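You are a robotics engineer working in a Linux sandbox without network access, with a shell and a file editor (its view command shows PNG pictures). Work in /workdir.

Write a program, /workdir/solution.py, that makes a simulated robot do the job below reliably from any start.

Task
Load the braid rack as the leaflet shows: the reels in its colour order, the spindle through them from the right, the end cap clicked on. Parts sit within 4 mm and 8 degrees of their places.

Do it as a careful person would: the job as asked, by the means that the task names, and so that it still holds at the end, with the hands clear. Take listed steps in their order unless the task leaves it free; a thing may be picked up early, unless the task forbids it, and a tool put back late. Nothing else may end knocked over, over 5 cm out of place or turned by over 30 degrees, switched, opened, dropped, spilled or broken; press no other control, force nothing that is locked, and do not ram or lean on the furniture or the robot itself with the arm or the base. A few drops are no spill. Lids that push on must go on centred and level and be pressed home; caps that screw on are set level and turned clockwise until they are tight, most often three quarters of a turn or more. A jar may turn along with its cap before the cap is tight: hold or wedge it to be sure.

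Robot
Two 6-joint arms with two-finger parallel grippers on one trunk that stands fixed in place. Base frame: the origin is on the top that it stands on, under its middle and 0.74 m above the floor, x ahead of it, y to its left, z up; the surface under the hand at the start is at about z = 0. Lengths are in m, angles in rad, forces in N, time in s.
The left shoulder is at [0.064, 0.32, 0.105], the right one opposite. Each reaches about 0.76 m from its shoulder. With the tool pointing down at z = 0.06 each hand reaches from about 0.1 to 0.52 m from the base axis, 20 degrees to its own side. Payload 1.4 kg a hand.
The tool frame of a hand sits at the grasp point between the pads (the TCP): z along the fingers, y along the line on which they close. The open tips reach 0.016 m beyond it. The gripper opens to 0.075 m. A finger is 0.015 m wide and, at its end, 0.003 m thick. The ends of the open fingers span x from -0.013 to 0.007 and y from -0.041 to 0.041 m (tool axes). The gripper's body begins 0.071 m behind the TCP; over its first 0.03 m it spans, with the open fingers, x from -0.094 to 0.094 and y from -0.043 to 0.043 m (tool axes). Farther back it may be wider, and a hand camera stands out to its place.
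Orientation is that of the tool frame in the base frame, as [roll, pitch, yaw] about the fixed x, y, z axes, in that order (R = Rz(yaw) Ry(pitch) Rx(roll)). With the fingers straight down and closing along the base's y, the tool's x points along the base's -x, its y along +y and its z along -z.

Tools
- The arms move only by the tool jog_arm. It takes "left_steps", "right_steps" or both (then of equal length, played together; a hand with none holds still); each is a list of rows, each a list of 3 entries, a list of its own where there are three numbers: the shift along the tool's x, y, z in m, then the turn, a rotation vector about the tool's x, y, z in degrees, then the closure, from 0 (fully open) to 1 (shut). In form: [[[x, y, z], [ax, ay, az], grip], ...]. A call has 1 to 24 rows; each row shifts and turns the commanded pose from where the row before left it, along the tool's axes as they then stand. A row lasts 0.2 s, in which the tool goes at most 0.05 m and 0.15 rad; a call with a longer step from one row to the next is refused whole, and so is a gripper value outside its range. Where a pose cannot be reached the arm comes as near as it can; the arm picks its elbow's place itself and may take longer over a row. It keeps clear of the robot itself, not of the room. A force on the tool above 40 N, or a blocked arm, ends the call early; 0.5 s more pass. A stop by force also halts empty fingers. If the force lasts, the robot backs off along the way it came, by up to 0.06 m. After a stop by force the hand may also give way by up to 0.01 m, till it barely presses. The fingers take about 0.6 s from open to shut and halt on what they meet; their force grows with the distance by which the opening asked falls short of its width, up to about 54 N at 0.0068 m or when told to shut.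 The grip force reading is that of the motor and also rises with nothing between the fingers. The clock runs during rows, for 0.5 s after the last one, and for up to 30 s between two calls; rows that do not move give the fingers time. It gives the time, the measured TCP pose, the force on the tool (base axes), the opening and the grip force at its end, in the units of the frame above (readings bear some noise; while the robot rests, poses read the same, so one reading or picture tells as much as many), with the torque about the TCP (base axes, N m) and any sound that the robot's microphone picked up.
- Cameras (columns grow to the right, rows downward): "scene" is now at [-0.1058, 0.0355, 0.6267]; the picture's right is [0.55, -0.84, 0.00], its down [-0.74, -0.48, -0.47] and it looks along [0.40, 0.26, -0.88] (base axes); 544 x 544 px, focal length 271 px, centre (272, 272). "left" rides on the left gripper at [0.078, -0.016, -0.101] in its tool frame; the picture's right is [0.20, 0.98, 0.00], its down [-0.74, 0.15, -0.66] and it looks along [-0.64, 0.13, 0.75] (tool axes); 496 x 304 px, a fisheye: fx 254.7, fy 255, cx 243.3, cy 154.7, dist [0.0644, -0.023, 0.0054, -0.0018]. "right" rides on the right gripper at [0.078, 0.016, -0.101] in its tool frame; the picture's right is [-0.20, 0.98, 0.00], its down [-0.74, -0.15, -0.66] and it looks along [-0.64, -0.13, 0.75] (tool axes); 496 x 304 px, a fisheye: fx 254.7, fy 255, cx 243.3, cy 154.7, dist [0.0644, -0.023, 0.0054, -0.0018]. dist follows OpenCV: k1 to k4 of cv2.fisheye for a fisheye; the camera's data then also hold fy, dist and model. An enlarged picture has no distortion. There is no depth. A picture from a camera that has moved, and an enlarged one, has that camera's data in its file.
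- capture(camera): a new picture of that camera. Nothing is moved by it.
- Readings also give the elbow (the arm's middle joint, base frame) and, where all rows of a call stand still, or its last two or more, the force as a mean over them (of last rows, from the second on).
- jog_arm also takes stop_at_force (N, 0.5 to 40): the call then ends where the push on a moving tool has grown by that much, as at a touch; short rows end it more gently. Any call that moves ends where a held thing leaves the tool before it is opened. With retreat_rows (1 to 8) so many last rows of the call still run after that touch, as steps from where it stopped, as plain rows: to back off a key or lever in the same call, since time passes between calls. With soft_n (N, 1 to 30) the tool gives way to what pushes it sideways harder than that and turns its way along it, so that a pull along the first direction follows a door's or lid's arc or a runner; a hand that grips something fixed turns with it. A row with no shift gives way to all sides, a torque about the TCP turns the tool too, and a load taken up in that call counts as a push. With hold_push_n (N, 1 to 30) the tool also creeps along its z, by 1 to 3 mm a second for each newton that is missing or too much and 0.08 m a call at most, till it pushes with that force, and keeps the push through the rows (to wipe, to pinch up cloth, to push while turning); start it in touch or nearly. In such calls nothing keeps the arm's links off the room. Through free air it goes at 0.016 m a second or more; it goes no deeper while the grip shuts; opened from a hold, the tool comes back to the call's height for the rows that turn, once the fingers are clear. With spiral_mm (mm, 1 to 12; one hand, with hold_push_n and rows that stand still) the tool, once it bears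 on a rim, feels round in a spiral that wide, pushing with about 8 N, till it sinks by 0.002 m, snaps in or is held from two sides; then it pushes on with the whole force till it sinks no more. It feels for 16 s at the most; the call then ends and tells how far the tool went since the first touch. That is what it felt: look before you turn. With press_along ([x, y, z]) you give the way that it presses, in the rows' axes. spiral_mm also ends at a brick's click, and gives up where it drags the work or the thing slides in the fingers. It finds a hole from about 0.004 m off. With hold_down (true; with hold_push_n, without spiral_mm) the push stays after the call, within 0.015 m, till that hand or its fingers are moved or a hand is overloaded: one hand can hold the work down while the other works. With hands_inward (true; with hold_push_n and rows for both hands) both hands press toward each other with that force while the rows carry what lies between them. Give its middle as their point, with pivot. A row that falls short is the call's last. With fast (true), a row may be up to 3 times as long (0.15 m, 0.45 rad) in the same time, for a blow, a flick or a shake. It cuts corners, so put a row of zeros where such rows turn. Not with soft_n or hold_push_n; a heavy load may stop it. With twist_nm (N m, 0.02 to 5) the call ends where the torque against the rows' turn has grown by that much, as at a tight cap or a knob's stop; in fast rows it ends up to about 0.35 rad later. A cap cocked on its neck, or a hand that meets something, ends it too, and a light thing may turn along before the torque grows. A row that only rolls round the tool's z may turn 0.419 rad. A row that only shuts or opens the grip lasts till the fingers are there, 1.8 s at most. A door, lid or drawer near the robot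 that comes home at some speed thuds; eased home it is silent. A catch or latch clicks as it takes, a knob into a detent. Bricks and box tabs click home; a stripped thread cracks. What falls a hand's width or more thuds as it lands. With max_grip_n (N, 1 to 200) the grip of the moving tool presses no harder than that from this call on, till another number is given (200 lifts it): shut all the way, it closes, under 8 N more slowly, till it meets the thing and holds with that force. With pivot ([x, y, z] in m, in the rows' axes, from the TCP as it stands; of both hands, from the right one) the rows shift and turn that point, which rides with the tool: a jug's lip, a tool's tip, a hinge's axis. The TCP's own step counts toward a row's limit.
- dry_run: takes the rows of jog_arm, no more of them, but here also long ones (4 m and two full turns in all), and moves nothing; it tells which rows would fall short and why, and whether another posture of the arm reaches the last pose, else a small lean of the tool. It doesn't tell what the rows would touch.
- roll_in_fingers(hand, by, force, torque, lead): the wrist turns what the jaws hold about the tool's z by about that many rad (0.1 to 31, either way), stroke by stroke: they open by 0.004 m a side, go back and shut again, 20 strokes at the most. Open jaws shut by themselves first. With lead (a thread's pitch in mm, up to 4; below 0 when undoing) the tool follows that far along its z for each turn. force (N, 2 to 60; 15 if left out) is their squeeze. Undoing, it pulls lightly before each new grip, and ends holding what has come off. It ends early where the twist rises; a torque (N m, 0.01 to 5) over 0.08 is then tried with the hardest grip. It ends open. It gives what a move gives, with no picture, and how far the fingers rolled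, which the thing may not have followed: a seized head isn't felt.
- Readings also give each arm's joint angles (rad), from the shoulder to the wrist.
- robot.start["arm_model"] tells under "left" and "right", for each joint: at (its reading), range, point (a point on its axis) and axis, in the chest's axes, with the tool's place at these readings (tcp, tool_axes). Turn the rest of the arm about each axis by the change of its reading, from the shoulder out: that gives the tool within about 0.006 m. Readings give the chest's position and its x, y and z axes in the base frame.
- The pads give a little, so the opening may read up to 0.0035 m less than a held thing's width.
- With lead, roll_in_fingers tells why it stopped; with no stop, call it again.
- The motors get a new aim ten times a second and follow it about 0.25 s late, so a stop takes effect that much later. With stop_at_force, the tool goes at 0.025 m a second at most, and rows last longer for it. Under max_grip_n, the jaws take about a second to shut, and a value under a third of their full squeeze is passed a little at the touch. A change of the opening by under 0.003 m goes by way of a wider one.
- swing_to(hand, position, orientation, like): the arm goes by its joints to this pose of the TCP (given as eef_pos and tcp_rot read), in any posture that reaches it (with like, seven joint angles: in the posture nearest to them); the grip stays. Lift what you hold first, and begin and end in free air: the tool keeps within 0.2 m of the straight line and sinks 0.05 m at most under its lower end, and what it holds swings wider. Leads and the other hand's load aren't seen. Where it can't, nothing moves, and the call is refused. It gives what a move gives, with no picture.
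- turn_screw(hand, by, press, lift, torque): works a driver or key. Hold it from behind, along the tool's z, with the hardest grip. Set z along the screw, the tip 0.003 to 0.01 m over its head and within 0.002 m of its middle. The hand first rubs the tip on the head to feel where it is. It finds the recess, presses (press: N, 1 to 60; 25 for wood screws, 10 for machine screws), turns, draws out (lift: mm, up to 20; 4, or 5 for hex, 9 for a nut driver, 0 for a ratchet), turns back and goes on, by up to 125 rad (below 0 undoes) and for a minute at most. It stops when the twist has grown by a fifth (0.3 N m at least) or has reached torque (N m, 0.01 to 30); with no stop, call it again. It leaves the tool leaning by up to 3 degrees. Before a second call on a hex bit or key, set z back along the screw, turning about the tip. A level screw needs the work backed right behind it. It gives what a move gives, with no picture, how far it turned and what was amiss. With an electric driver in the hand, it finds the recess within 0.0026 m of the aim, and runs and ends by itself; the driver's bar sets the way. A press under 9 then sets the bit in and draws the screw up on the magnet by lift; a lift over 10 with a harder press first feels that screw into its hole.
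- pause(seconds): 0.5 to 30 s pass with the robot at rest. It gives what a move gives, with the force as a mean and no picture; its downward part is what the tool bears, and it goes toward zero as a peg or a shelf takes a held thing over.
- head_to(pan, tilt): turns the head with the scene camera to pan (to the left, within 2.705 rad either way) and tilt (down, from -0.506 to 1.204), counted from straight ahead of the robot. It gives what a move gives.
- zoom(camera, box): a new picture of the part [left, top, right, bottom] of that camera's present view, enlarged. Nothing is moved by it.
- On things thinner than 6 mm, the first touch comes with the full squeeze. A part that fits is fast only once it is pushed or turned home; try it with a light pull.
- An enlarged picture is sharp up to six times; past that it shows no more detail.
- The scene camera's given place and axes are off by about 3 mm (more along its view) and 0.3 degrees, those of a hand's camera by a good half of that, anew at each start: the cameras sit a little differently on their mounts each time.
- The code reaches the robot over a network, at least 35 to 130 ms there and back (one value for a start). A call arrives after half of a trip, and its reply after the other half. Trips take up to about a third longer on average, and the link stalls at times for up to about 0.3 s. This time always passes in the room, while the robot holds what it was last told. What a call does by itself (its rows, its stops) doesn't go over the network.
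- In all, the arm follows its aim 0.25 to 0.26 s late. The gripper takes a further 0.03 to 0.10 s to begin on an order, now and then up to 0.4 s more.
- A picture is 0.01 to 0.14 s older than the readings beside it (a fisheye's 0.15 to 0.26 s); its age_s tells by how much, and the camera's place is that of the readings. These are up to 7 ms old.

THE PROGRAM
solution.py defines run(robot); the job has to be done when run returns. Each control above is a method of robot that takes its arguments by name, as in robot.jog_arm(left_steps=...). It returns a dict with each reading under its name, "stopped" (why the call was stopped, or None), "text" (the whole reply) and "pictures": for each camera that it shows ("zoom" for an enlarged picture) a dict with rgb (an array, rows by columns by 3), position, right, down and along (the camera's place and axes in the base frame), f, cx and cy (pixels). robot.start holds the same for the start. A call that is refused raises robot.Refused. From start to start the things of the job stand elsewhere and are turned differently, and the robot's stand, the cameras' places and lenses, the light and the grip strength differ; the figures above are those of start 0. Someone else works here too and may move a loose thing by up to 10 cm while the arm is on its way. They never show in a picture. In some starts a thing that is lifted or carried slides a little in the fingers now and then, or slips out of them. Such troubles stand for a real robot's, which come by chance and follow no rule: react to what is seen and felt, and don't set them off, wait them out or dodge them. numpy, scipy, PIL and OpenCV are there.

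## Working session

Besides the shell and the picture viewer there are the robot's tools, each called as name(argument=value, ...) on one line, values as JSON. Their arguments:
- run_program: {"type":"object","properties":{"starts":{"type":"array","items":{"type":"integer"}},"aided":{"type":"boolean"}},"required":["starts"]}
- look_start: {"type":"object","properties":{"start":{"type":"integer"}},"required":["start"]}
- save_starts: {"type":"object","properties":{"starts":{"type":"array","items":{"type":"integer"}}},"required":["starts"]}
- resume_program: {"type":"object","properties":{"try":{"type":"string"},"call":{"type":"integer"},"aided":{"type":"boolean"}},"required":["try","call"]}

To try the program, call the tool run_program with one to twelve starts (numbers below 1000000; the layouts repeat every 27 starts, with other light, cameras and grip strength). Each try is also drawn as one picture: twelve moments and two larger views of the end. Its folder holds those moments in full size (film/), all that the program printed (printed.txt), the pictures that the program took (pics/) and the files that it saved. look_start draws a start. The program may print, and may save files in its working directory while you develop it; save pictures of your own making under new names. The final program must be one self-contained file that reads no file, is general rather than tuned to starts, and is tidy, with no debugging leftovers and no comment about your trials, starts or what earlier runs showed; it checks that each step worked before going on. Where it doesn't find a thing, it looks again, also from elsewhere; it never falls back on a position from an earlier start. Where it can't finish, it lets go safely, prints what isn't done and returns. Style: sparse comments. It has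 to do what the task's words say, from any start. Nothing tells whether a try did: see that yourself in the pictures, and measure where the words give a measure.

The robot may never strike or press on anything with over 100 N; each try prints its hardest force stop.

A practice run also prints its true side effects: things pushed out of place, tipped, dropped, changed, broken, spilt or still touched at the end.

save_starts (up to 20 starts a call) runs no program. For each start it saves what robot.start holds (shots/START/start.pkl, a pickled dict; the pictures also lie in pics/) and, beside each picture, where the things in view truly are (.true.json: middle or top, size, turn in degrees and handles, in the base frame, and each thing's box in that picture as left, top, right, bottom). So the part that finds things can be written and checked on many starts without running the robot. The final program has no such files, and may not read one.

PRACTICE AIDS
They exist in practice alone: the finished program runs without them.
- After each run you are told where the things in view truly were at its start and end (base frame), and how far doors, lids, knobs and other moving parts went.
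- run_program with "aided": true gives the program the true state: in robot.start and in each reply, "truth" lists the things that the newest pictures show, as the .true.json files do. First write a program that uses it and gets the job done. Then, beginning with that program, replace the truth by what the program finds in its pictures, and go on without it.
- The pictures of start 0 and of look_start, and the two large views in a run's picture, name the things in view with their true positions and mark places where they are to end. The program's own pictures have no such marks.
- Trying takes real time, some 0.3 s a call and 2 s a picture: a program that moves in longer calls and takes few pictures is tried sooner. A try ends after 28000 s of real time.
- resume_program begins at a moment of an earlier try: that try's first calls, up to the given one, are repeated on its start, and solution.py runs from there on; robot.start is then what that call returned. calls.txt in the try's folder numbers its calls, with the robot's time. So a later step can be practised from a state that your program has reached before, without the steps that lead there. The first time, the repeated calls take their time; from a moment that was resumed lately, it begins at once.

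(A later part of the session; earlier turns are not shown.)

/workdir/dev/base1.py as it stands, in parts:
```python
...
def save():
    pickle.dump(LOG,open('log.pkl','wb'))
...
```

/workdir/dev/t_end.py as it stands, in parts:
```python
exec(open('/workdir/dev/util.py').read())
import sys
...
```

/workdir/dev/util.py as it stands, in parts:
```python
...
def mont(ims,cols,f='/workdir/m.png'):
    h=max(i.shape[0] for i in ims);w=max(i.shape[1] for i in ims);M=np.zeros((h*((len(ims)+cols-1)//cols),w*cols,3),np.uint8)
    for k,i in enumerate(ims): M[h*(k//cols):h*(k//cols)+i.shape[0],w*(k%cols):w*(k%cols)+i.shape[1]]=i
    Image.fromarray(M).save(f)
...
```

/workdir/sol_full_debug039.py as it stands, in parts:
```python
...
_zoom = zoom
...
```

View /workdir/m.png

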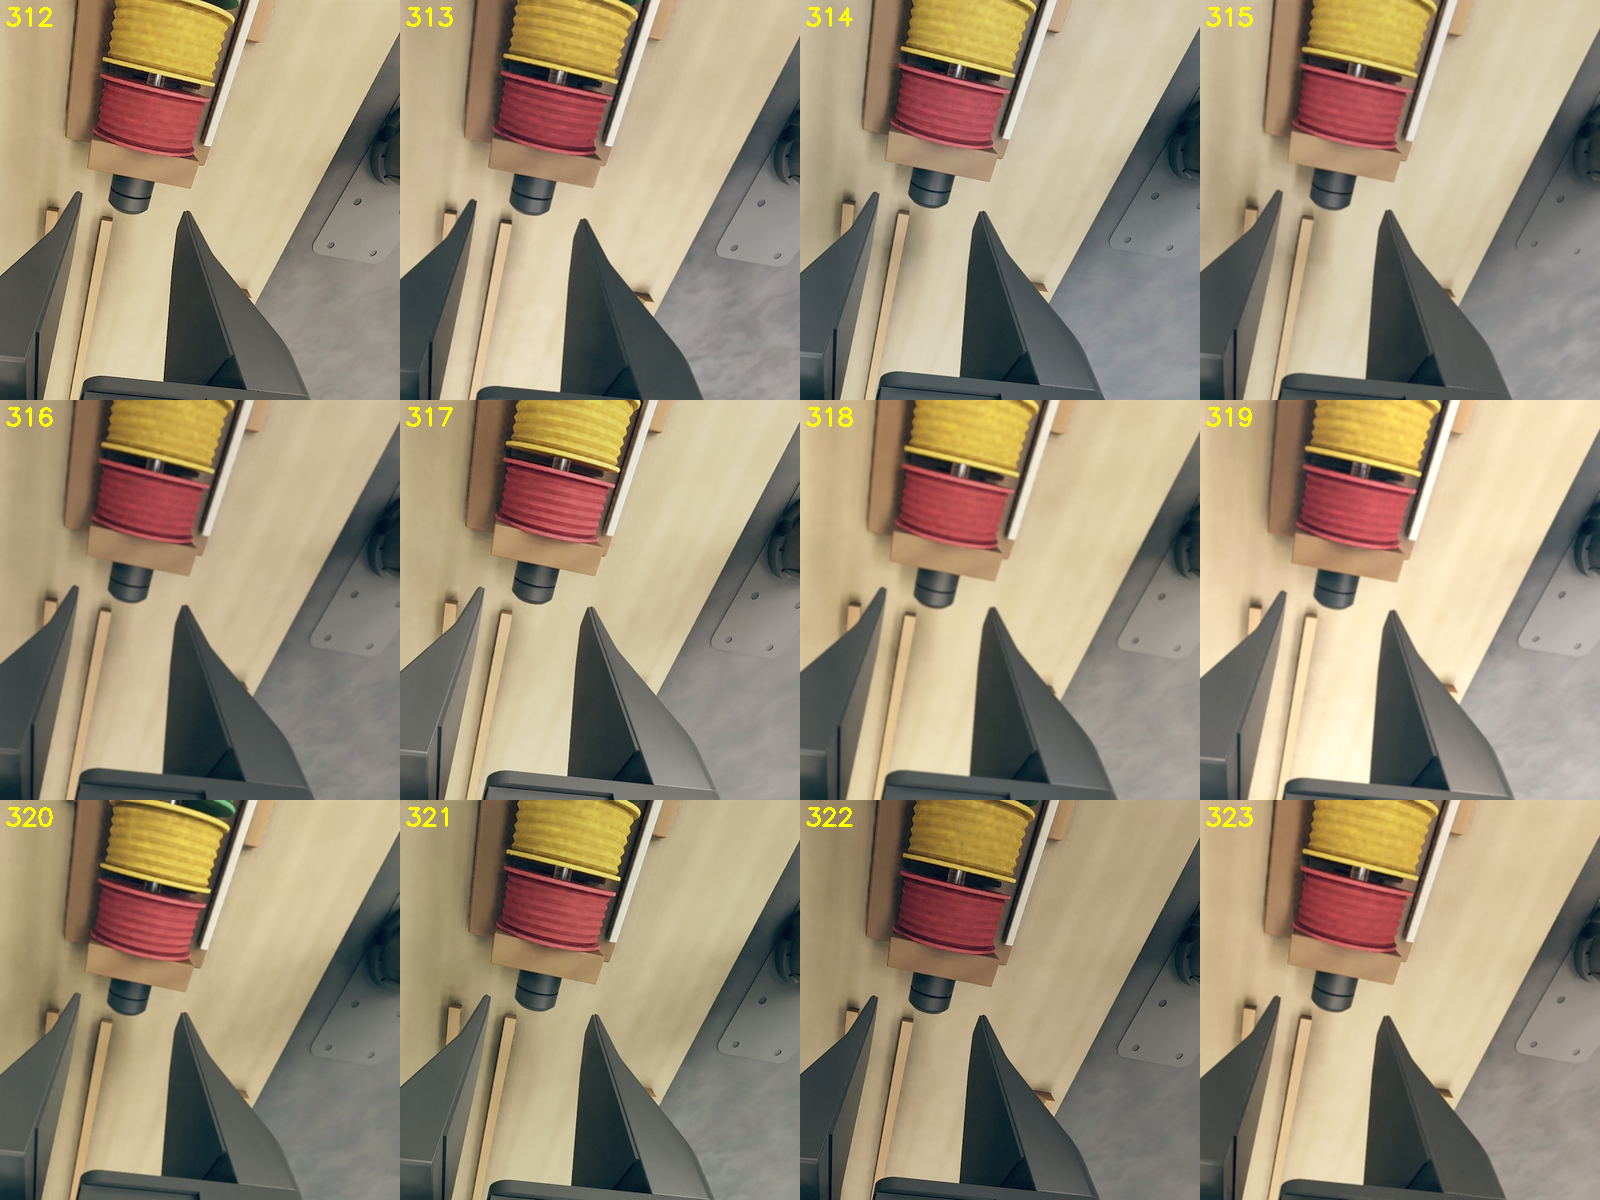

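```bash
cd /workdir; cat > dev/seq.py <<'E'
import sys,glob,json,numpy as np,cv2
from PIL import Image
d='/workdir/runs/'+sys.argv[1]; a,b=int(sys.argv[2]),int(sys.argv[3])
calls=[l.split() for l in open(d+'/calls.txt') if l.strip()]
zs=[c for c in calls if c[-1]=='zoom']; fs=sorted(glob.glob(d+'/pics/*_zoom.png'),key=lambda f:int(f.split('/')[-1].split('_')[0]))
ims=[]
for c,f in zip(zs[::-1],fs[::-1]):
    if a<=int(c[0])<=b:
        im=np.array(Image.open(f).convert('RGB').resize((260,260),Image.LANCZOS)); im=(255*(im/255.)**0.75).astype(np.uint8)
        cv2.putText(im,c[0]+' '+c[1],(3,18),0,.55,(255,255,0),2); ims.insert(0,im)
while len(ims)%6: ims.append(ims[0]*0)
Image.fromarray(np.vstack([np.hstack(ims[k:k+6]) for k in range(0,len(ims),6)])).save('/workdir/m.png'); print(len(ims))
E
python3 dev/seq.py 043_start317 180 270
```

```text
18
```

View /workdir/m.png

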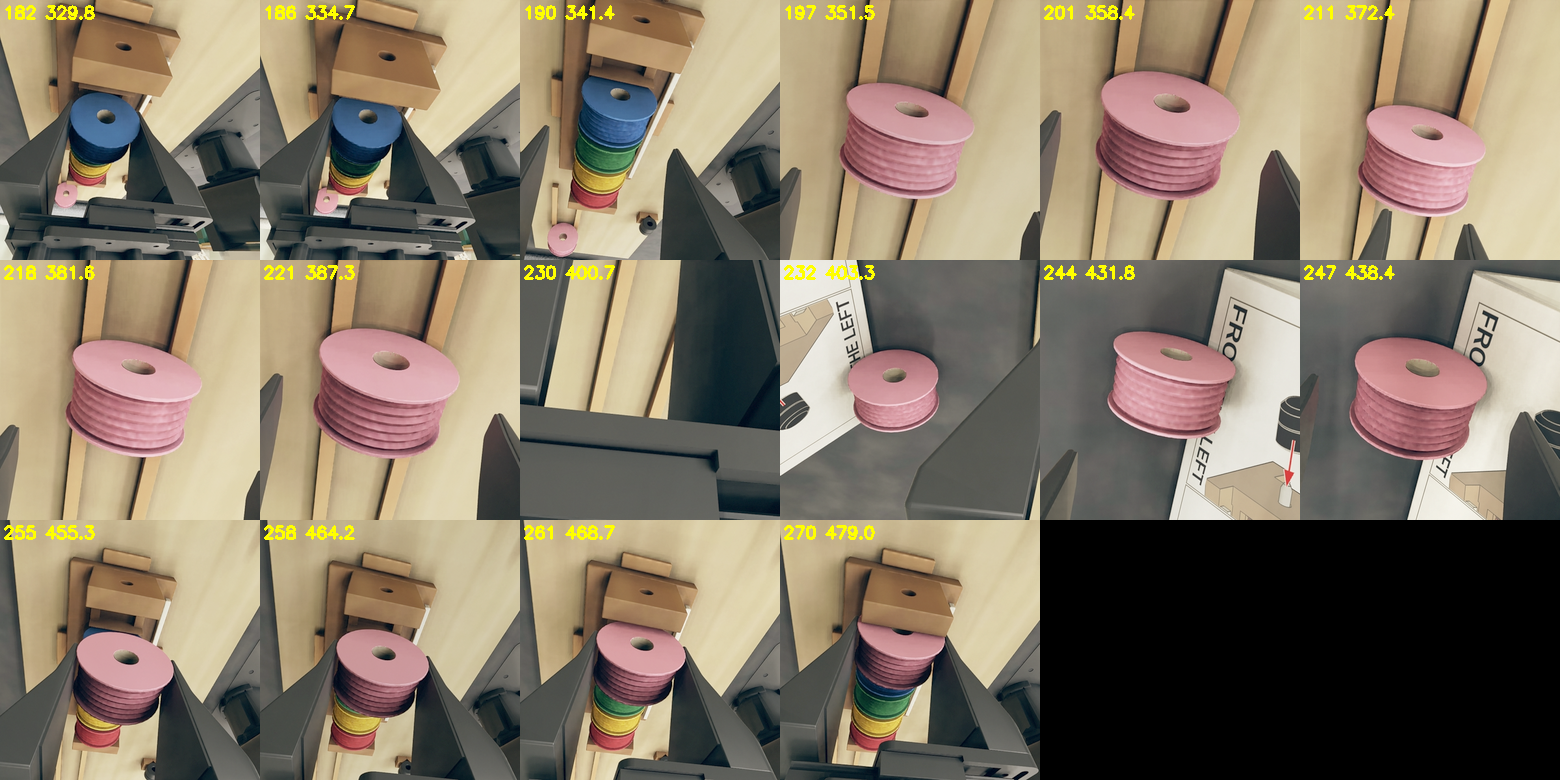

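run_program(starts=[324,325,326,4817,23011,70442,158903,290117,433360,618254,777031,951678])

```text
start 324: the program ran to its end; ended at 709 s after 441 calls; force stops 0; side effects: none; picture: runs/044_start324/film.png
truly, at the start (base frame, m): braid reel middle [0.289, 0.475, 0.041], turned 145.0 degrees; braid reel middle [0.289, 0.64, 0.041], turned 145.0 degrees; braid reel middle [0.289, 0.42, 0.041], turned 145.0 degrees; braid reel middle [0.289, 0.585, 0.041], turned 145.0 degrees; braid reel middle [0.289, 0.53, 0.041], turned 145.0 degrees; steel spindle middle [0.154, 0.025, 0.037], turned -83.0 degrees; end cap middle [0.154, 0.45, 0.033], turned 90.0 degrees; fabric bolt middle [0.414, -0.31, 0.02], turned -89.0 degrees; fabric bolt middle [0.414, 0.81, 0.02], turned -91.0 degrees; braid board middle [0.239, 0.25, 0.02], turned -90.0 degrees; braid rack middle [0.259, 0.25, 0.046], turned -90.0 degrees
truly, at the end (base frame, m): braid reel middle [0.259, 0.314, 0.057], turned 0.0 degrees; braid reel middle [0.259, 0.283, 0.057], turned 0.0 degrees; braid reel middle [0.259, 0.252, 0.057], turned 0.0 degrees; braid reel middle [0.259, 0.221, 0.057], turned 0.0 degrees; braid reel middle [0.259, 0.189, 0.057], turned 180.0 degrees; steel spindle middle [0.26, 0.246, 0.057], turned 180.0 degrees; end cap middle [0.26, 0.354, 0.057], turned 179.0 degrees; fabric bolt middle [0.414, -0.31, 0.02], turned -89.0 degrees; braid rack middle [0.259, 0.251, 0.046], turned -90.0 degrees; braid board middle [0.239, 0.25, 0.02], turned -90.0 degrees; braid leaflet middle [0.516, 0.337, 0.133], turned -75.0 degrees; fabric bolt middle [0.414, 0.81, 0.02], turned -91.0 degrees
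Starting over with the blue reel: a move ended early: stopped in row 6 (left hand): the held thing left the tool; the commanded pose is now the measured one
Starting over with the blue reel: it lies badly

start 325: the program ran to its end; ended at 592 s after 361 calls; force stops 0; side effects: none; picture: runs/044_start325/film.png
truly, at the start (base frame, m): braid reel middle [0.289, 0.475, 0.041], turned 145.0 degrees; braid reel middle [0.289, 0.64, 0.041], turned 145.0 degrees; braid reel middle [0.289, 0.42, 0.041], turned 145.0 degrees; braid reel middle [0.289, 0.585, 0.041], turned 145.0 degrees; braid reel middle [0.289, 0.53, 0.041], turned 145.0 degrees; steel spindle middle [0.154, 0.025, 0.037], turned -83.0 degrees; end cap middle [0.154, 0.45, 0.033], turned 90.0 degrees; fabric bolt middle [0.414, -0.31, 0.02], turned -89.0 degrees; fabric bolt middle [0.414, 0.81, 0.02], turned -91.0 degrees; braid board middle [0.239, 0.25, 0.02], turned -90.0 degrees; braid rack middle [0.259, 0.25, 0.046], turned -90.0 degrees
truly, at the end (base frame, m): braid reel middle [0.259, 0.314, 0.057], turned 0.0 degrees; braid reel middle [0.259, 0.283, 0.057], turned 0.0 degrees; braid reel middle [0.259, 0.252, 0.057], turned 180.0 degrees; braid reel middle [0.259, 0.221, 0.057], turned 0.0 degrees; braid reel middle [0.259, 0.19, 0.057], turned 0.0 degrees; steel spindle middle [0.259, 0.246, 0.057], turned 180.0 degrees; end cap middle [0.26, 0.355, 0.057], turned 0.0 degrees; fabric bolt middle [0.414, -0.31, 0.02], turned -89.0 degrees; braid rack middle [0.259, 0.251, 0.046], turned -90.0 degrees; braid board middle [0.239, 0.25, 0.02], turned -90.0 degrees; braid leaflet middle [0.528, 0.341, 0.133], turned -102.0 degrees; fabric bolt middle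 [0.414, 0.81, 0.02], turned -91.0 degrees

start 326: the program ran to its end; ended at 593 s after 367 calls; force stops 0; side effects: none; picture: runs/044_start326/film.png
truly, at the start (base frame, m): braid reel middle [0.289, 0.475, 0.041], turned 145.0 degrees; braid reel middle [0.289, 0.64, 0.041], turned 145.0 degrees; braid reel middle [0.289, 0.42, 0.041], turned 145.0 degrees; braid reel middle [0.289, 0.585, 0.041], turned 145.0 degrees; braid reel middle [0.289, 0.53, 0.041], turned 145.0 degrees; steel spindle middle [0.154, 0.025, 0.037], turned -83.0 degrees; end cap middle [0.154, 0.45, 0.033], turned 90.0 degrees; fabric bolt middle [0.414, -0.31, 0.02], turned -89.0 degrees; fabric bolt middle [0.414, 0.81, 0.02], turned -91.0 degrees; braid board middle [0.239, 0.25, 0.02], turned -90.0 degrees; braid rack middle [0.259, 0.25, 0.046], turned -90.0 degrees
truly, at the end (base frame, m): braid reel middle [0.259, 0.313, 0.057], turned -180.0 degrees; braid reel middle [0.259, 0.283, 0.057], turned 0.0 degrees; braid reel middle [0.259, 0.252, 0.057], turned -180.0 degrees; braid reel middle [0.259, 0.22, 0.057], turned 0.0 degrees; braid reel middle [0.259, 0.189, 0.057], turned 0.0 degrees; steel spindle middle [0.259, 0.246, 0.057], turned -180.0 degrees; end cap middle [0.258, 0.354, 0.057], turned 1.0 degrees; fabric bolt middle [0.414, -0.31, 0.02], turned -89.0 degrees; braid rack middle [0.259, 0.251, 0.046], turned -90.0 degrees; braid board middle [0.239, 0.25, 0.02], turned -90.0 degrees; braid leaflet middle [0.535, 0.301, 0.133], turned -92.0 degrees; fabric bolt middle [0.414, 0.81, 0.02], turned -91.0 degrees

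start 4817: the program ran to its end; ended at 616 s after 363 calls; force stops 0; side effects: none; picture: runs/044_start4817/film.png
truly, at the start (base frame, m): braid reel middle [0.289, 0.475, 0.041], turned 145.0 degrees; braid reel middle [0.289, 0.64, 0.041], turned 145.0 degrees; braid reel middle [0.289, 0.42, 0.041], turned 145.0 degrees; braid reel middle [0.289, 0.585, 0.041], turned 145.0 degrees; braid reel middle [0.289, 0.53, 0.041], turned 145.0 degrees; steel spindle middle [0.154, 0.025, 0.037], turned -83.0 degrees; end cap middle [0.154, 0.45, 0.033], turned 90.0 degrees; fabric bolt middle [0.414, -0.31, 0.02], turned -89.0 degrees; fabric bolt middle [0.414, 0.81, 0.02], turned -91.0 degrees; braid board middle [0.239, 0.25, 0.02], turned -90.0 degrees; braid rack middle [0.259, 0.25, 0.046], turned -90.0 degrees
truly, at the end (base frame, m): braid reel middle [0.259, 0.314, 0.057], turned 0.0 degrees; braid reel middle [0.259, 0.283, 0.057], turned 0.0 degrees; braid reel middle [0.259, 0.252, 0.057], turned 180.0 degrees; braid reel middle [0.259, 0.221, 0.057], turned -180.0 degrees; braid reel middle [0.259, 0.189, 0.057], turned -1.0 degrees; steel spindle middle [0.26, 0.245, 0.057], turned 0.0 degrees; end cap middle [0.26, 0.354, 0.057], turned 0.0 degrees; fabric bolt middle [0.414, -0.31, 0.02], turned -89.0 degrees; braid leaflet middle [0.486, 0.366, 0.133], turned -86.0 degrees; braid rack middle [0.259, 0.251, 0.046], turned -90.0 degrees; braid board middle [0.239, 0.25, 0.02], turned -90.0 degrees; fabric bolt middle [0.414, 0.81, 0.02], turned -91.0 degrees

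start 23011: the program ran to its end; ended at 602 s after 368 calls; force stops 0; side effects: none; picture: runs/044_start23011/film.png
truly, at the start (base frame, m): braid reel middle [0.289, 0.475, 0.041], turned 145.0 degrees; braid reel middle [0.289, 0.64, 0.041], turned 145.0 degrees; braid reel middle [0.289, 0.42, 0.041], turned 145.0 degrees; braid reel middle [0.289, 0.585, 0.041], turned 145.0 degrees; braid reel middle [0.289, 0.53, 0.041], turned 145.0 degrees; steel spindle middle [0.154, 0.025, 0.037], turned -83.0 degrees; end cap middle [0.154, 0.45, 0.033], turned 90.0 degrees; fabric bolt middle [0.414, -0.31, 0.02], turned -89.0 degrees; fabric bolt middle [0.414, 0.81, 0.02], turned -91.0 degrees; braid board middle [0.239, 0.25, 0.02], turned -90.0 degrees; braid rack middle [0.259, 0.25, 0.046], turned -90.0 degrees
truly, at the end (base frame, m): braid reel middle [0.259, 0.314, 0.057], turned 0.0 degrees; braid reel middle [0.259, 0.283, 0.057], turned 0.0 degrees; braid reel middle [0.259, 0.252, 0.057], turned -180.0 degrees; braid reel middle [0.259, 0.219, 0.057], turned -180.0 degrees; braid reel middle [0.259, 0.19, 0.057], turned 0.0 degrees; steel spindle middle [0.259, 0.246, 0.057], turned -180.0 degrees; end cap middle [0.258, 0.354, 0.057], turned 179.0 degrees; fabric bolt middle [0.414, -0.31, 0.02], turned -89.0 degrees; braid rack middle [0.259, 0.251, 0.046], turned -90.0 degrees; braid board middle [0.239, 0.25, 0.02], turned -90.0 degrees; braid leaflet middle [0.537, 0.346, 0.133], turned -90.0 degrees; fabric bolt middle [0.414, 0.81, 0.02], turned -91.0 degrees

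start 70442: the program ran to its end; ended at 592 s after 354 calls; force stops 0; side effects: none; picture: runs/044_start70442/film.png
truly, at the start (base frame, m): braid reel middle [0.289, 0.475, 0.041], turned 145.0 degrees; braid reel middle [0.289, 0.64, 0.041], turned 145.0 degrees; braid reel middle [0.289, 0.42, 0.041], turned 145.0 degrees; braid reel middle [0.289, 0.585, 0.041], turned 145.0 degrees; braid reel middle [0.289, 0.53, 0.041], turned 145.0 degrees; steel spindle middle [0.154, 0.025, 0.037], turned -83.0 degrees; end cap middle [0.154, 0.45, 0.033], turned 90.0 degrees; fabric bolt middle [0.414, -0.31, 0.02], turned -89.0 degrees; fabric bolt middle [0.414, 0.81, 0.02], turned -91.0 degrees; braid board middle [0.239, 0.25, 0.02], turned -90.0 degrees; braid rack middle [0.259, 0.25, 0.046], turned -90.0 degrees; braid leaflet middle [0.531, 0.133, 0.133], turned -85.0 degrees
truly, at the end (base frame, m): braid reel middle [0.259, 0.313, 0.057], turned 0.0 degrees; braid reel middle [0.259, 0.283, 0.057], turned -180.0 degrees; braid reel middle [0.259, 0.252, 0.057], turned -180.0 degrees; braid reel middle [0.259, 0.22, 0.057], turned -180.0 degrees; braid reel middle [0.259, 0.189, 0.057], turned -180.0 degrees; steel spindle middle [0.26, 0.245, 0.057], turned -180.0 degrees; end cap middle [0.259, 0.354, 0.057], turned 178.0 degrees; fabric bolt middle [0.414, -0.31, 0.02], turned -89.0 degrees; braid rack middle [0.259, 0.251, 0.046], turned -90.0 degrees; braid board middle [0.239, 0.25, 0.02], turned -90.0 degrees; fabric bolt middle [0.414, 0.81, 0.02], turned -91.0 degrees

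start 158903: the program ran to its end; ended at 605 s after 360 calls; force stops 0; side effects: none; picture: runs/044_start158903/film.png
truly, at the start (base frame, m): braid reel middle [0.289, 0.475, 0.041], turned 145.0 degrees; braid reel middle [0.289, 0.64, 0.041], turned 145.0 degrees; braid reel middle [0.289, 0.42, 0.041], turned 145.0 degrees; braid reel middle [0.289, 0.585, 0.041], turned 145.0 degrees; braid reel middle [0.289, 0.53, 0.041], turned 145.0 degrees; steel spindle middle [0.154, 0.025, 0.037], turned -83.0 degrees; end cap middle [0.154, 0.45, 0.033], turned 90.0 degrees; fabric bolt middle [0.414, -0.31, 0.02], turned -89.0 degrees; fabric bolt middle [0.414, 0.81, 0.02], turned -91.0 degrees; braid board middle [0.239, 0.25, 0.02], turned -90.0 degrees; braid rack middle [0.259, 0.25, 0.046], turned -90.0 degrees
truly, at the end (base frame, m): braid reel middle [0.259, 0.314, 0.057], turned -3.0 degrees; braid reel middle [0.259, 0.283, 0.057], turned -2.0 degrees; braid reel middle [0.259, 0.252, 0.057], turned -180.0 degrees; braid reel middle [0.259, 0.221, 0.057], turned -163.0 degrees; braid reel middle [0.26, 0.19, 0.057], turned -180.0 degrees; steel spindle middle [0.259, 0.245, 0.057], turned 180.0 degrees; end cap middle [0.26, 0.354, 0.057], turned 165.0 degrees; fabric bolt middle [0.414, -0.31, 0.02], turned -89.0 degrees; braid rack middle [0.259, 0.251, 0.046], turned -90.0 degrees; braid board middle [0.239, 0.25, 0.02], turned -90.0 degrees; braid leaflet middle [0.52, 0.266, 0.133], turned -80.0 degrees; fabric bolt middle [0.414, 0.81, 0.02], turned -91.0 degrees

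start 290117: the program ran to its end; ended at 590 s after 350 calls; force stops 0; side effects: none; picture: runs/044_start290117/film.png
truly, at the start (base frame, m): braid reel middle [0.289, 0.475, 0.041], turned 145.0 degrees; braid reel middle [0.289, 0.64, 0.041], turned 145.0 degrees; braid reel middle [0.289, 0.42, 0.041], turned 145.0 degrees; braid reel middle [0.289, 0.585, 0.041], turned 145.0 degrees; braid reel middle [0.289, 0.53, 0.041], turned 145.0 degrees; steel spindle middle [0.154, 0.025, 0.037], turned -83.0 degrees; end cap middle [0.154, 0.45, 0.033], turned 90.0 degrees; fabric bolt middle [0.414, -0.31, 0.02], turned -89.0 degrees; fabric bolt middle [0.414, 0.81, 0.02], turned -91.0 degrees; braid board middle [0.239, 0.25, 0.02], turned -90.0 degrees; braid rack middle [0.259, 0.25, 0.046], turned -90.0 degrees
truly, at the end (base frame, m): braid reel middle [0.259, 0.314, 0.057], turned 0.0 degrees; braid reel middle [0.259, 0.283, 0.057], turned -180.0 degrees; braid reel middle [0.259, 0.252, 0.057], turned -180.0 degrees; braid reel middle [0.259, 0.22, 0.057], turned 0.0 degrees; braid reel middle [0.259, 0.189, 0.057], turned 0.0 degrees; steel spindle middle [0.26, 0.246, 0.057], turned 180.0 degrees; end cap middle [0.26, 0.354, 0.057], turned 1.0 degrees; fabric bolt middle [0.414, -0.31, 0.02], turned -89.0 degrees; braid rack middle [0.259, 0.251, 0.046], turned -90.0 degrees; braid board middle [0.239, 0.25, 0.02], turned -90.0 degrees; braid leaflet middle [0.535, 0.301, 0.133], turned -92.0 degrees; fabric bolt middle [0.414, 0.81, 0.02], turned -91.0 degrees

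start 433360: the program ran to its end; ended at 802 s after 478 calls; force stops 0; side effects: none; picture: runs/044_start433360/film.png
truly, at the start (base frame, m): braid reel middle [0.289, 0.475, 0.041], turned 145.0 degrees; braid reel middle [0.289, 0.64, 0.041], turned 145.0 degrees; braid reel middle [0.289, 0.42, 0.041], turned 145.0 degrees; braid reel middle [0.289, 0.585, 0.041], turned 145.0 degrees; braid reel middle [0.289, 0.53, 0.041], turned 145.0 degrees; steel spindle middle [0.154, 0.025, 0.037], turned -83.0 degrees; end cap middle [0.154, 0.45, 0.033], turned 90.0 degrees; fabric bolt middle [0.414, -0.31, 0.02], turned -89.0 degrees; fabric bolt middle [0.414, 0.81, 0.02], turned -91.0 degrees; braid board middle [0.239, 0.25, 0.02], turned -90.0 degrees; braid rack middle [0.259, 0.25, 0.046], turned -90.0 degrees
truly, at the end (base frame, m): braid reel middle [0.26, 0.314, 0.057], turned 180.0 degrees; braid reel middle [0.26, 0.283, 0.057], turned 180.0 degrees; braid reel middle [0.26, 0.252, 0.057], turned 180.0 degrees; braid reel middle [0.26, 0.221, 0.057], turned 179.0 degrees; braid reel middle [0.259, 0.19, 0.057], turned 0.0 degrees; steel spindle middle [0.26, 0.246, 0.057], turned 179.0 degrees; end cap middle [0.261, 0.355, 0.057], turned 0.0 degrees; fabric bolt middle [0.414, -0.31, 0.02], turned -89.0 degrees; braid rack middle [0.26, 0.252, 0.046], turned -90.0 degrees; braid board middle [0.239, 0.251, 0.02], turned -90.0 degrees; braid leaflet middle [0.53, 0.282, 0.133], turned -82.0 degrees; fabric bolt middle [0.414, 0.81, 0.02], turned -91.0 degrees
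Starting over with the pink reel: a move ended early: stopped in row 9 (left hand): the held thing left the tool; the commanded pose is now the measured one
Starting over with the pink reel: it lies badly
Starting over with the pink reel: a move ended early: stopped in row 19 (left hand): the held thing left the tool; the commanded pose is now the measured one
Starting over with the pink reel: it lies badly

start 618254: the program ran to its end; ended at 614 s after 383 calls; force stops 0; side effects: none; picture: runs/044_start618254/film.png
truly, at the start (base frame, m): braid reel middle [0.289, 0.475, 0.041], turned 145.0 degrees; braid reel middle [0.289, 0.64, 0.041], turned 145.0 degrees; braid reel middle [0.289, 0.42, 0.041], turned 145.0 degrees; braid reel middle [0.289, 0.585, 0.041], turned 145.0 degrees; braid reel middle [0.289, 0.53, 0.041], turned 145.0 degrees; steel spindle middle [0.154, 0.025, 0.037], turned -83.0 degrees; end cap middle [0.154, 0.45, 0.033], turned 90.0 degrees; fabric bolt middle [0.414, -0.31, 0.02], turned -89.0 degrees; fabric bolt middle [0.414, 0.81, 0.02], turned -91.0 degrees; braid board middle [0.239, 0.25, 0.02], turned -90.0 degrees; braid rack middle [0.259, 0.25, 0.046], turned -90.0 degrees
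truly, at the end (base frame, m): braid reel middle [0.259, 0.314, 0.057], turned -180.0 degrees; braid reel middle [0.259, 0.283, 0.057], turned 0.0 degrees; braid reel middle [0.259, 0.252, 0.057], turned 0.0 degrees; braid reel middle [0.259, 0.221, 0.057], turned -180.0 degrees; braid reel middle [0.26, 0.189, 0.057], turned 0.0 degrees; steel spindle middle [0.26, 0.246, 0.057], turned -180.0 degrees; end cap middle [0.259, 0.354, 0.057], turned 2.0 degrees; fabric bolt middle [0.414, -0.31, 0.02], turned -89.0 degrees; braid rack middle [0.259, 0.251, 0.046], turned -90.0 degrees; braid board middle [0.239, 0.25, 0.02], turned -90.0 degrees; braid leaflet middle [0.52, 0.266, 0.133], turned -80.0 degrees; fabric bolt middle [0.414, 0.81, 0.02], turned -91.0 degrees
Starting over with the blue reel: a move ended early: stopped in row 6 (left hand): the held thing left the tool; the commanded pose is now the measured one

start 777031: the program ran to its end; ended at 576 s after 335 calls; force stops 0; side effects: none; picture: runs/044_start777031/film.png
truly, at the start (base frame, m): braid reel middle [0.289, 0.475, 0.041], turned 145.0 degrees; braid reel middle [0.289, 0.64, 0.041], turned 145.0 degrees; braid reel middle [0.289, 0.42, 0.041], turned 145.0 degrees; braid reel middle [0.289, 0.585, 0.041], turned 145.0 degrees; braid reel middle [0.289, 0.53, 0.041], turned 145.0 degrees; steel spindle middle [0.154, 0.025, 0.037], turned -83.0 degrees; end cap middle [0.154, 0.45, 0.033], turned 90.0 degrees; fabric bolt middle [0.414, -0.31, 0.02], turned -89.0 degrees; fabric bolt middle [0.414, 0.81, 0.02], turned -91.0 degrees; braid board middle [0.239, 0.25, 0.02], turned -90.0 degrees; braid rack middle [0.259, 0.25, 0.046], turned -90.0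 degrees
truly, at the end (base frame, m): braid reel middle [0.259, 0.314, 0.057], turned 0.0 degrees; braid reel middle [0.259, 0.283, 0.057], turned 0.0 degrees; braid reel middle [0.26, 0.252, 0.057], turned -180.0 degrees; braid reel middle [0.26, 0.221, 0.057], turned 0.0 degrees; braid reel middle [0.26, 0.19, 0.057], turned 0.0 degrees; steel spindle middle [0.26, 0.246, 0.057], turned -180.0 degrees; end cap middle [0.26, 0.354, 0.057], turned -180.0 degrees; fabric bolt middle [0.414, -0.31, 0.02], turned -89.0 degrees; braid rack middle [0.26, 0.251, 0.046], turned -90.0 degrees; braid board middle [0.239, 0.25, 0.02], turned -90.0 degrees; braid leaflet middle [0.538, 0.278, 0.133], turned -97.0 degrees; fabric bolt middle [0.414, 0.81, 0.02], turned -91.0 degrees

start 951678: the program ran to its end; ended at 772 s after 451 calls; force stops 0; side effects: none; picture: runs/044_start951678/film.png
truly, at the start (base frame, m): braid reel middle [0.289, 0.475, 0.041], turned 145.0 degrees; braid reel middle [0.289, 0.64, 0.041], turned 145.0 degrees; braid reel middle [0.289, 0.42, 0.041], turned 145.0 degrees; braid reel middle [0.289, 0.585, 0.041], turned 145.0 degrees; braid reel middle [0.289, 0.53, 0.041], turned 145.0 degrees; steel spindle middle [0.154, 0.025, 0.037], turned -83.0 degrees; end cap middle [0.154, 0.45, 0.033], turned 90.0 degrees; fabric bolt middle [0.414, -0.31, 0.02], turned -89.0 degrees; fabric bolt middle [0.414, 0.81, 0.02], turned -91.0 degrees; braid board middle [0.239, 0.25, 0.02], turned -90.0 degrees; braid rack middle [0.259, 0.25, 0.046], turned -90.0 degrees
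truly, at the end (base frame, m): braid reel middle [0.259, 0.314, 0.058], turned 0.0 degrees; braid reel middle [0.259, 0.283, 0.058], turned 180.0 degrees; braid reel middle [0.259, 0.252, 0.057], turned 180.0 degrees; braid reel middle [0.259, 0.221, 0.057], turned 180.0 degrees; braid reel middle [0.259, 0.19, 0.057], turned 0.0 degrees; steel spindle middle [0.26, 0.246, 0.057], turned 180.0 degrees; end cap middle [0.26, 0.355, 0.057], turned 172.0 degrees; fabric bolt middle [0.414, -0.31, 0.02], turned -89.0 degrees; braid rack middle [0.259, 0.251, 0.046], turned -90.0 degrees; braid board middle [0.239, 0.25, 0.02], turned -90.0 degrees; fabric bolt middle [0.414, 0.81, 0.02], turned -91.0 degrees; braid leaflet middle [0.539, 0.194, 0.133], turned -83.0 degrees
Starting over with the red reel: a move ended early: stopped in row 6 (left hand): the held thing left the tool; the commanded pose is now the measured one
Starting over with the red reel: it lies badly
```

```bash
cd /workdir; python3 dev/t_end.py 044 | head -12; python3 dev/seq.py 044_start433360 190 335
```

```text
903 rack 0.74 cap 0.86 off mm [ 1.15  0.28 -0.84] tilt 0.2
011 rack 0.76 cap 0.86 off mm [-0.55  0.56 -0.55] tilt 0.3
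117 rack 0.77 cap 0.89 off mm [ 0.96  0.51 -0.78] tilt 0.9
324 rack 0.58 cap 0.80 off mm [-1.26  0.95  1.26] tilt 2.7
325 rack 0.76 cap 0.81 off mm [ 0.64  0.42 -0.6 ] tilt 1.4
326 rack 0.76 cap 0.88 off mm [-0.67  0.52 -0.7 ] tilt 0.7
360 rack 0.79 cap 0.70 off mm [-0.31 -0.59 -0.67] tilt 2.8
817 rack 0.74 cap 0.81 off mm [ 0.91  0.12 -0.8 ] tilt 1.4
254 rack 0.80 cap 0.86 off mm [ 0.34  0.59 -0.73] tilt 0.2
442 rack 0.78 cap 0.88 off mm [-0.01  0.4  -0.52] tilt 1.3
031 rack 0.58 cap 0.50 off mm [-1.81  1.44  0.81] tilt 1.0
678 rack 0.74 cap 0.83 off mm [ 0.89  0.48 -0.75] tilt 0.7
30
```

View /workdir/m.png

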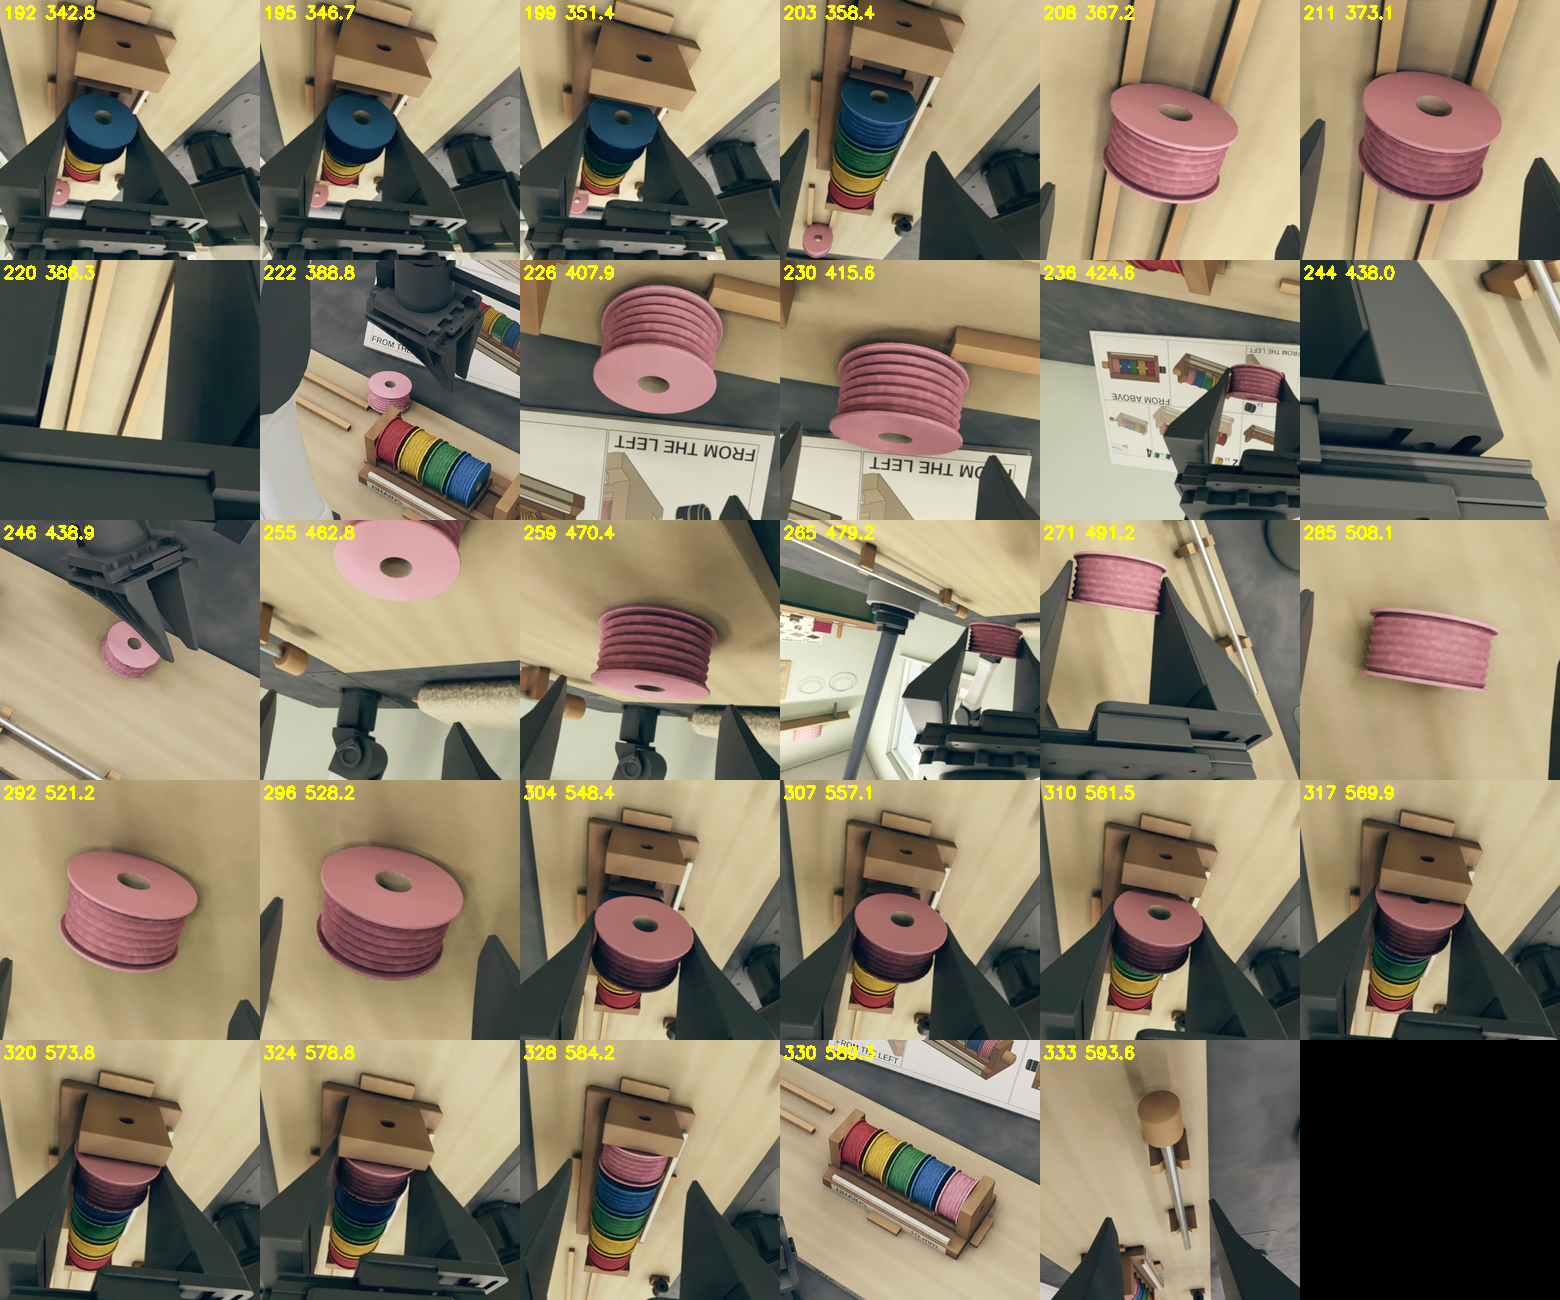

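```bash
cd /workdir; cat > dev/t_ord.py <<'E'
exec(open('/workdir/dev/util.py').read())
out=[]
for d in sorted(glob.glob('/workdir/runs/04[34]_start*')):
    num=lambda f:int(f.split('/')[-1].split('_')[0])
    fs=sorted(glob.glob(d+'/pics/*_zoom.png'),key=num)
    sc=[f for f in fs if json.load(open(f[:-4]+'.json'))['position'][2]>.5]
    for f in (sc[1],sc[-1]):
        im=np.array(Image.open(f).convert('RGB').resize((230,230),Image.LANCZOS)); cv2.putText(im,d.split('start')[1],(3,224),0,.55,(255,0,0),2); out.append(im)
mont(out,8)
E
python3 dev/t_ord.py; cmp solution.py sol_final_a.py && cmp solution.py runs/044_start324/solution.py && echo unchanged; cat runs/04[234]_*/printed.txt | grep -c "left the tool"; grep -l "left the tool" runs/04[234]_*/printed.txt | wc -l; grep -l "Not done" runs/04[234]_*/printed.txt | wc -l
```

```text
unchanged
10
7
0
```

View /workdir/m.png

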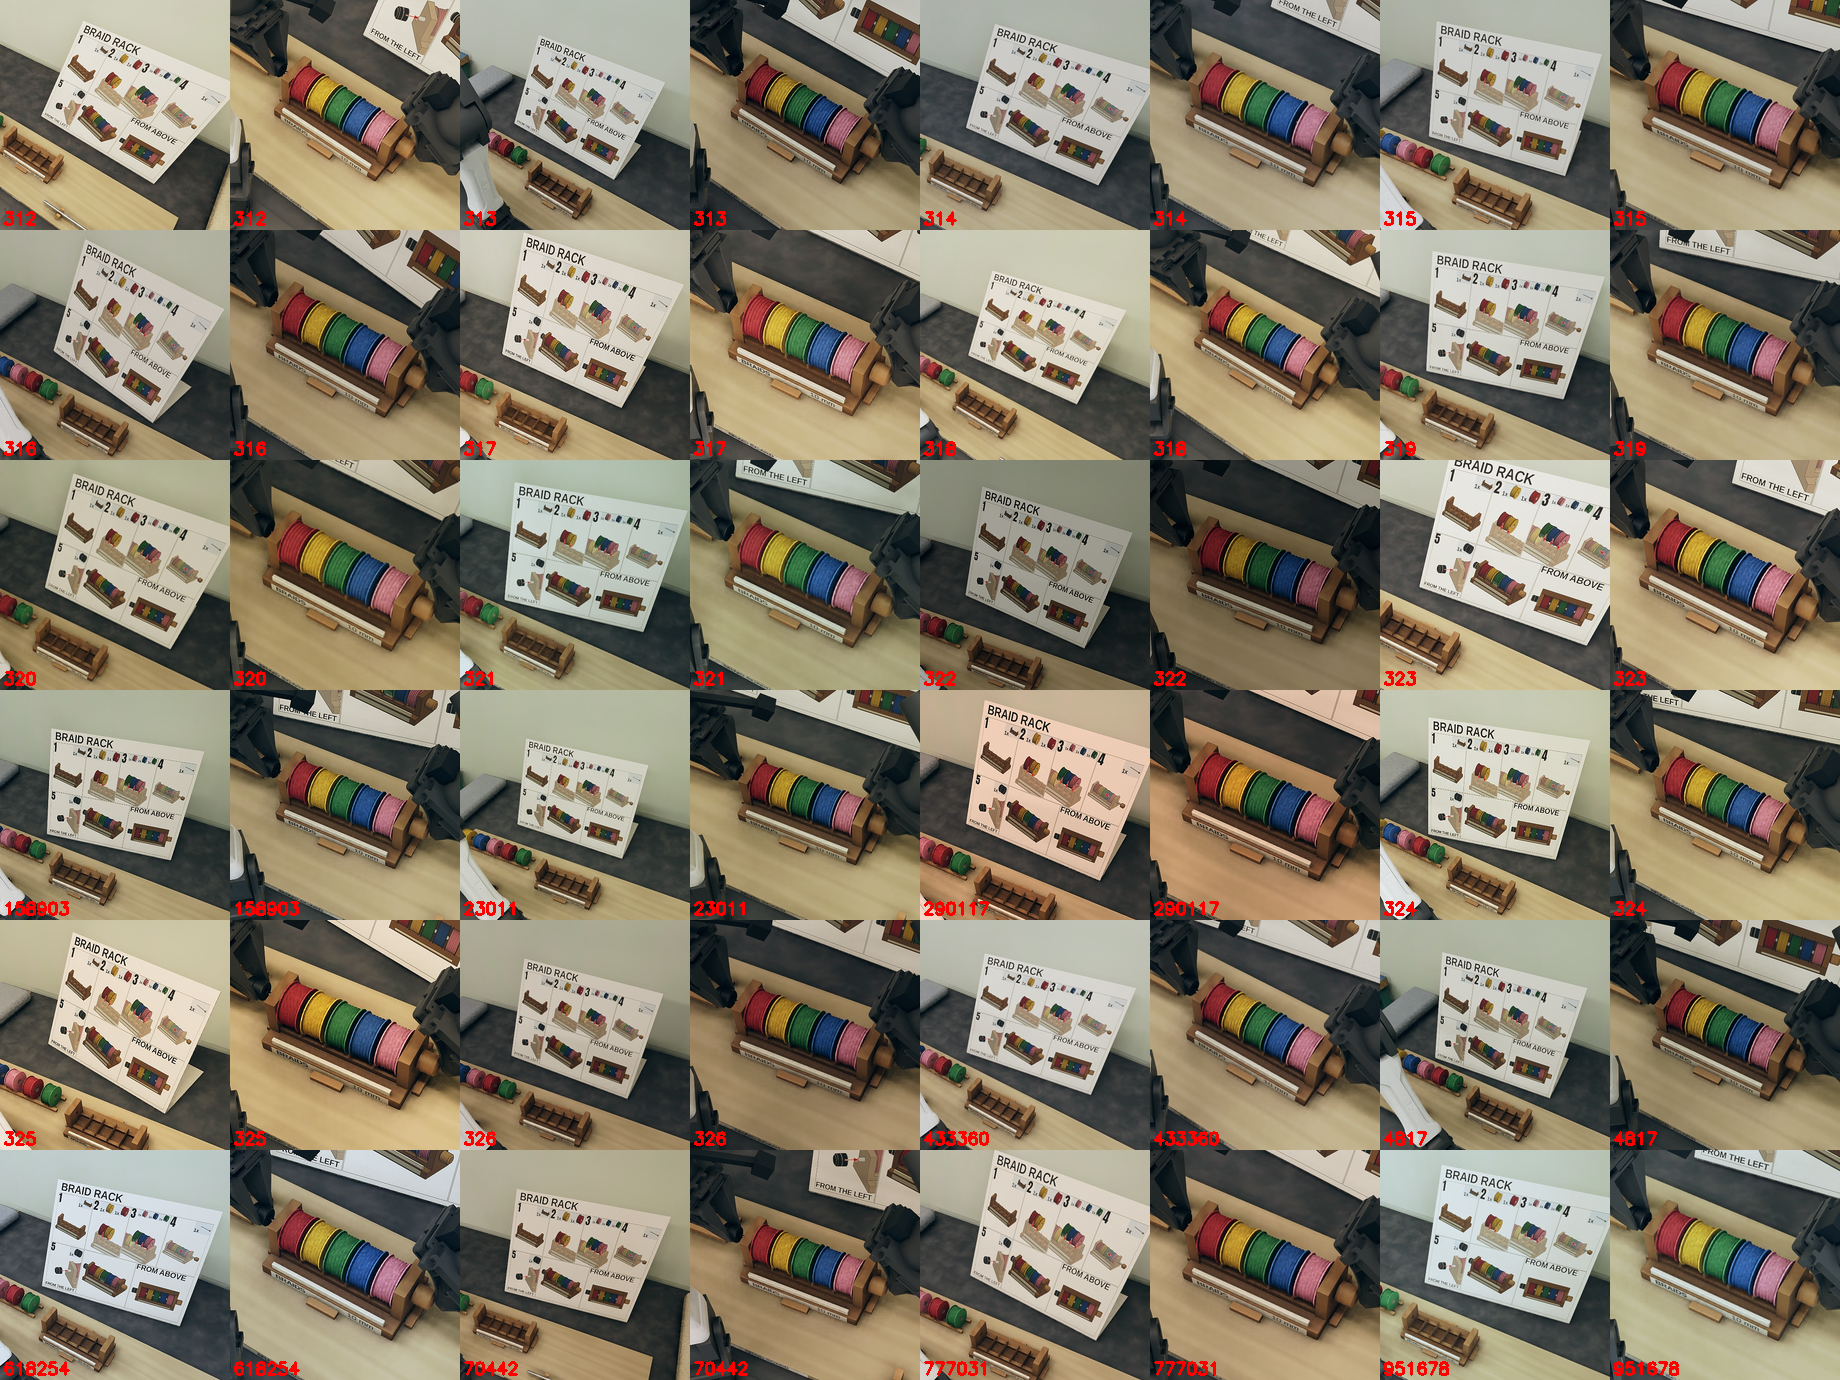

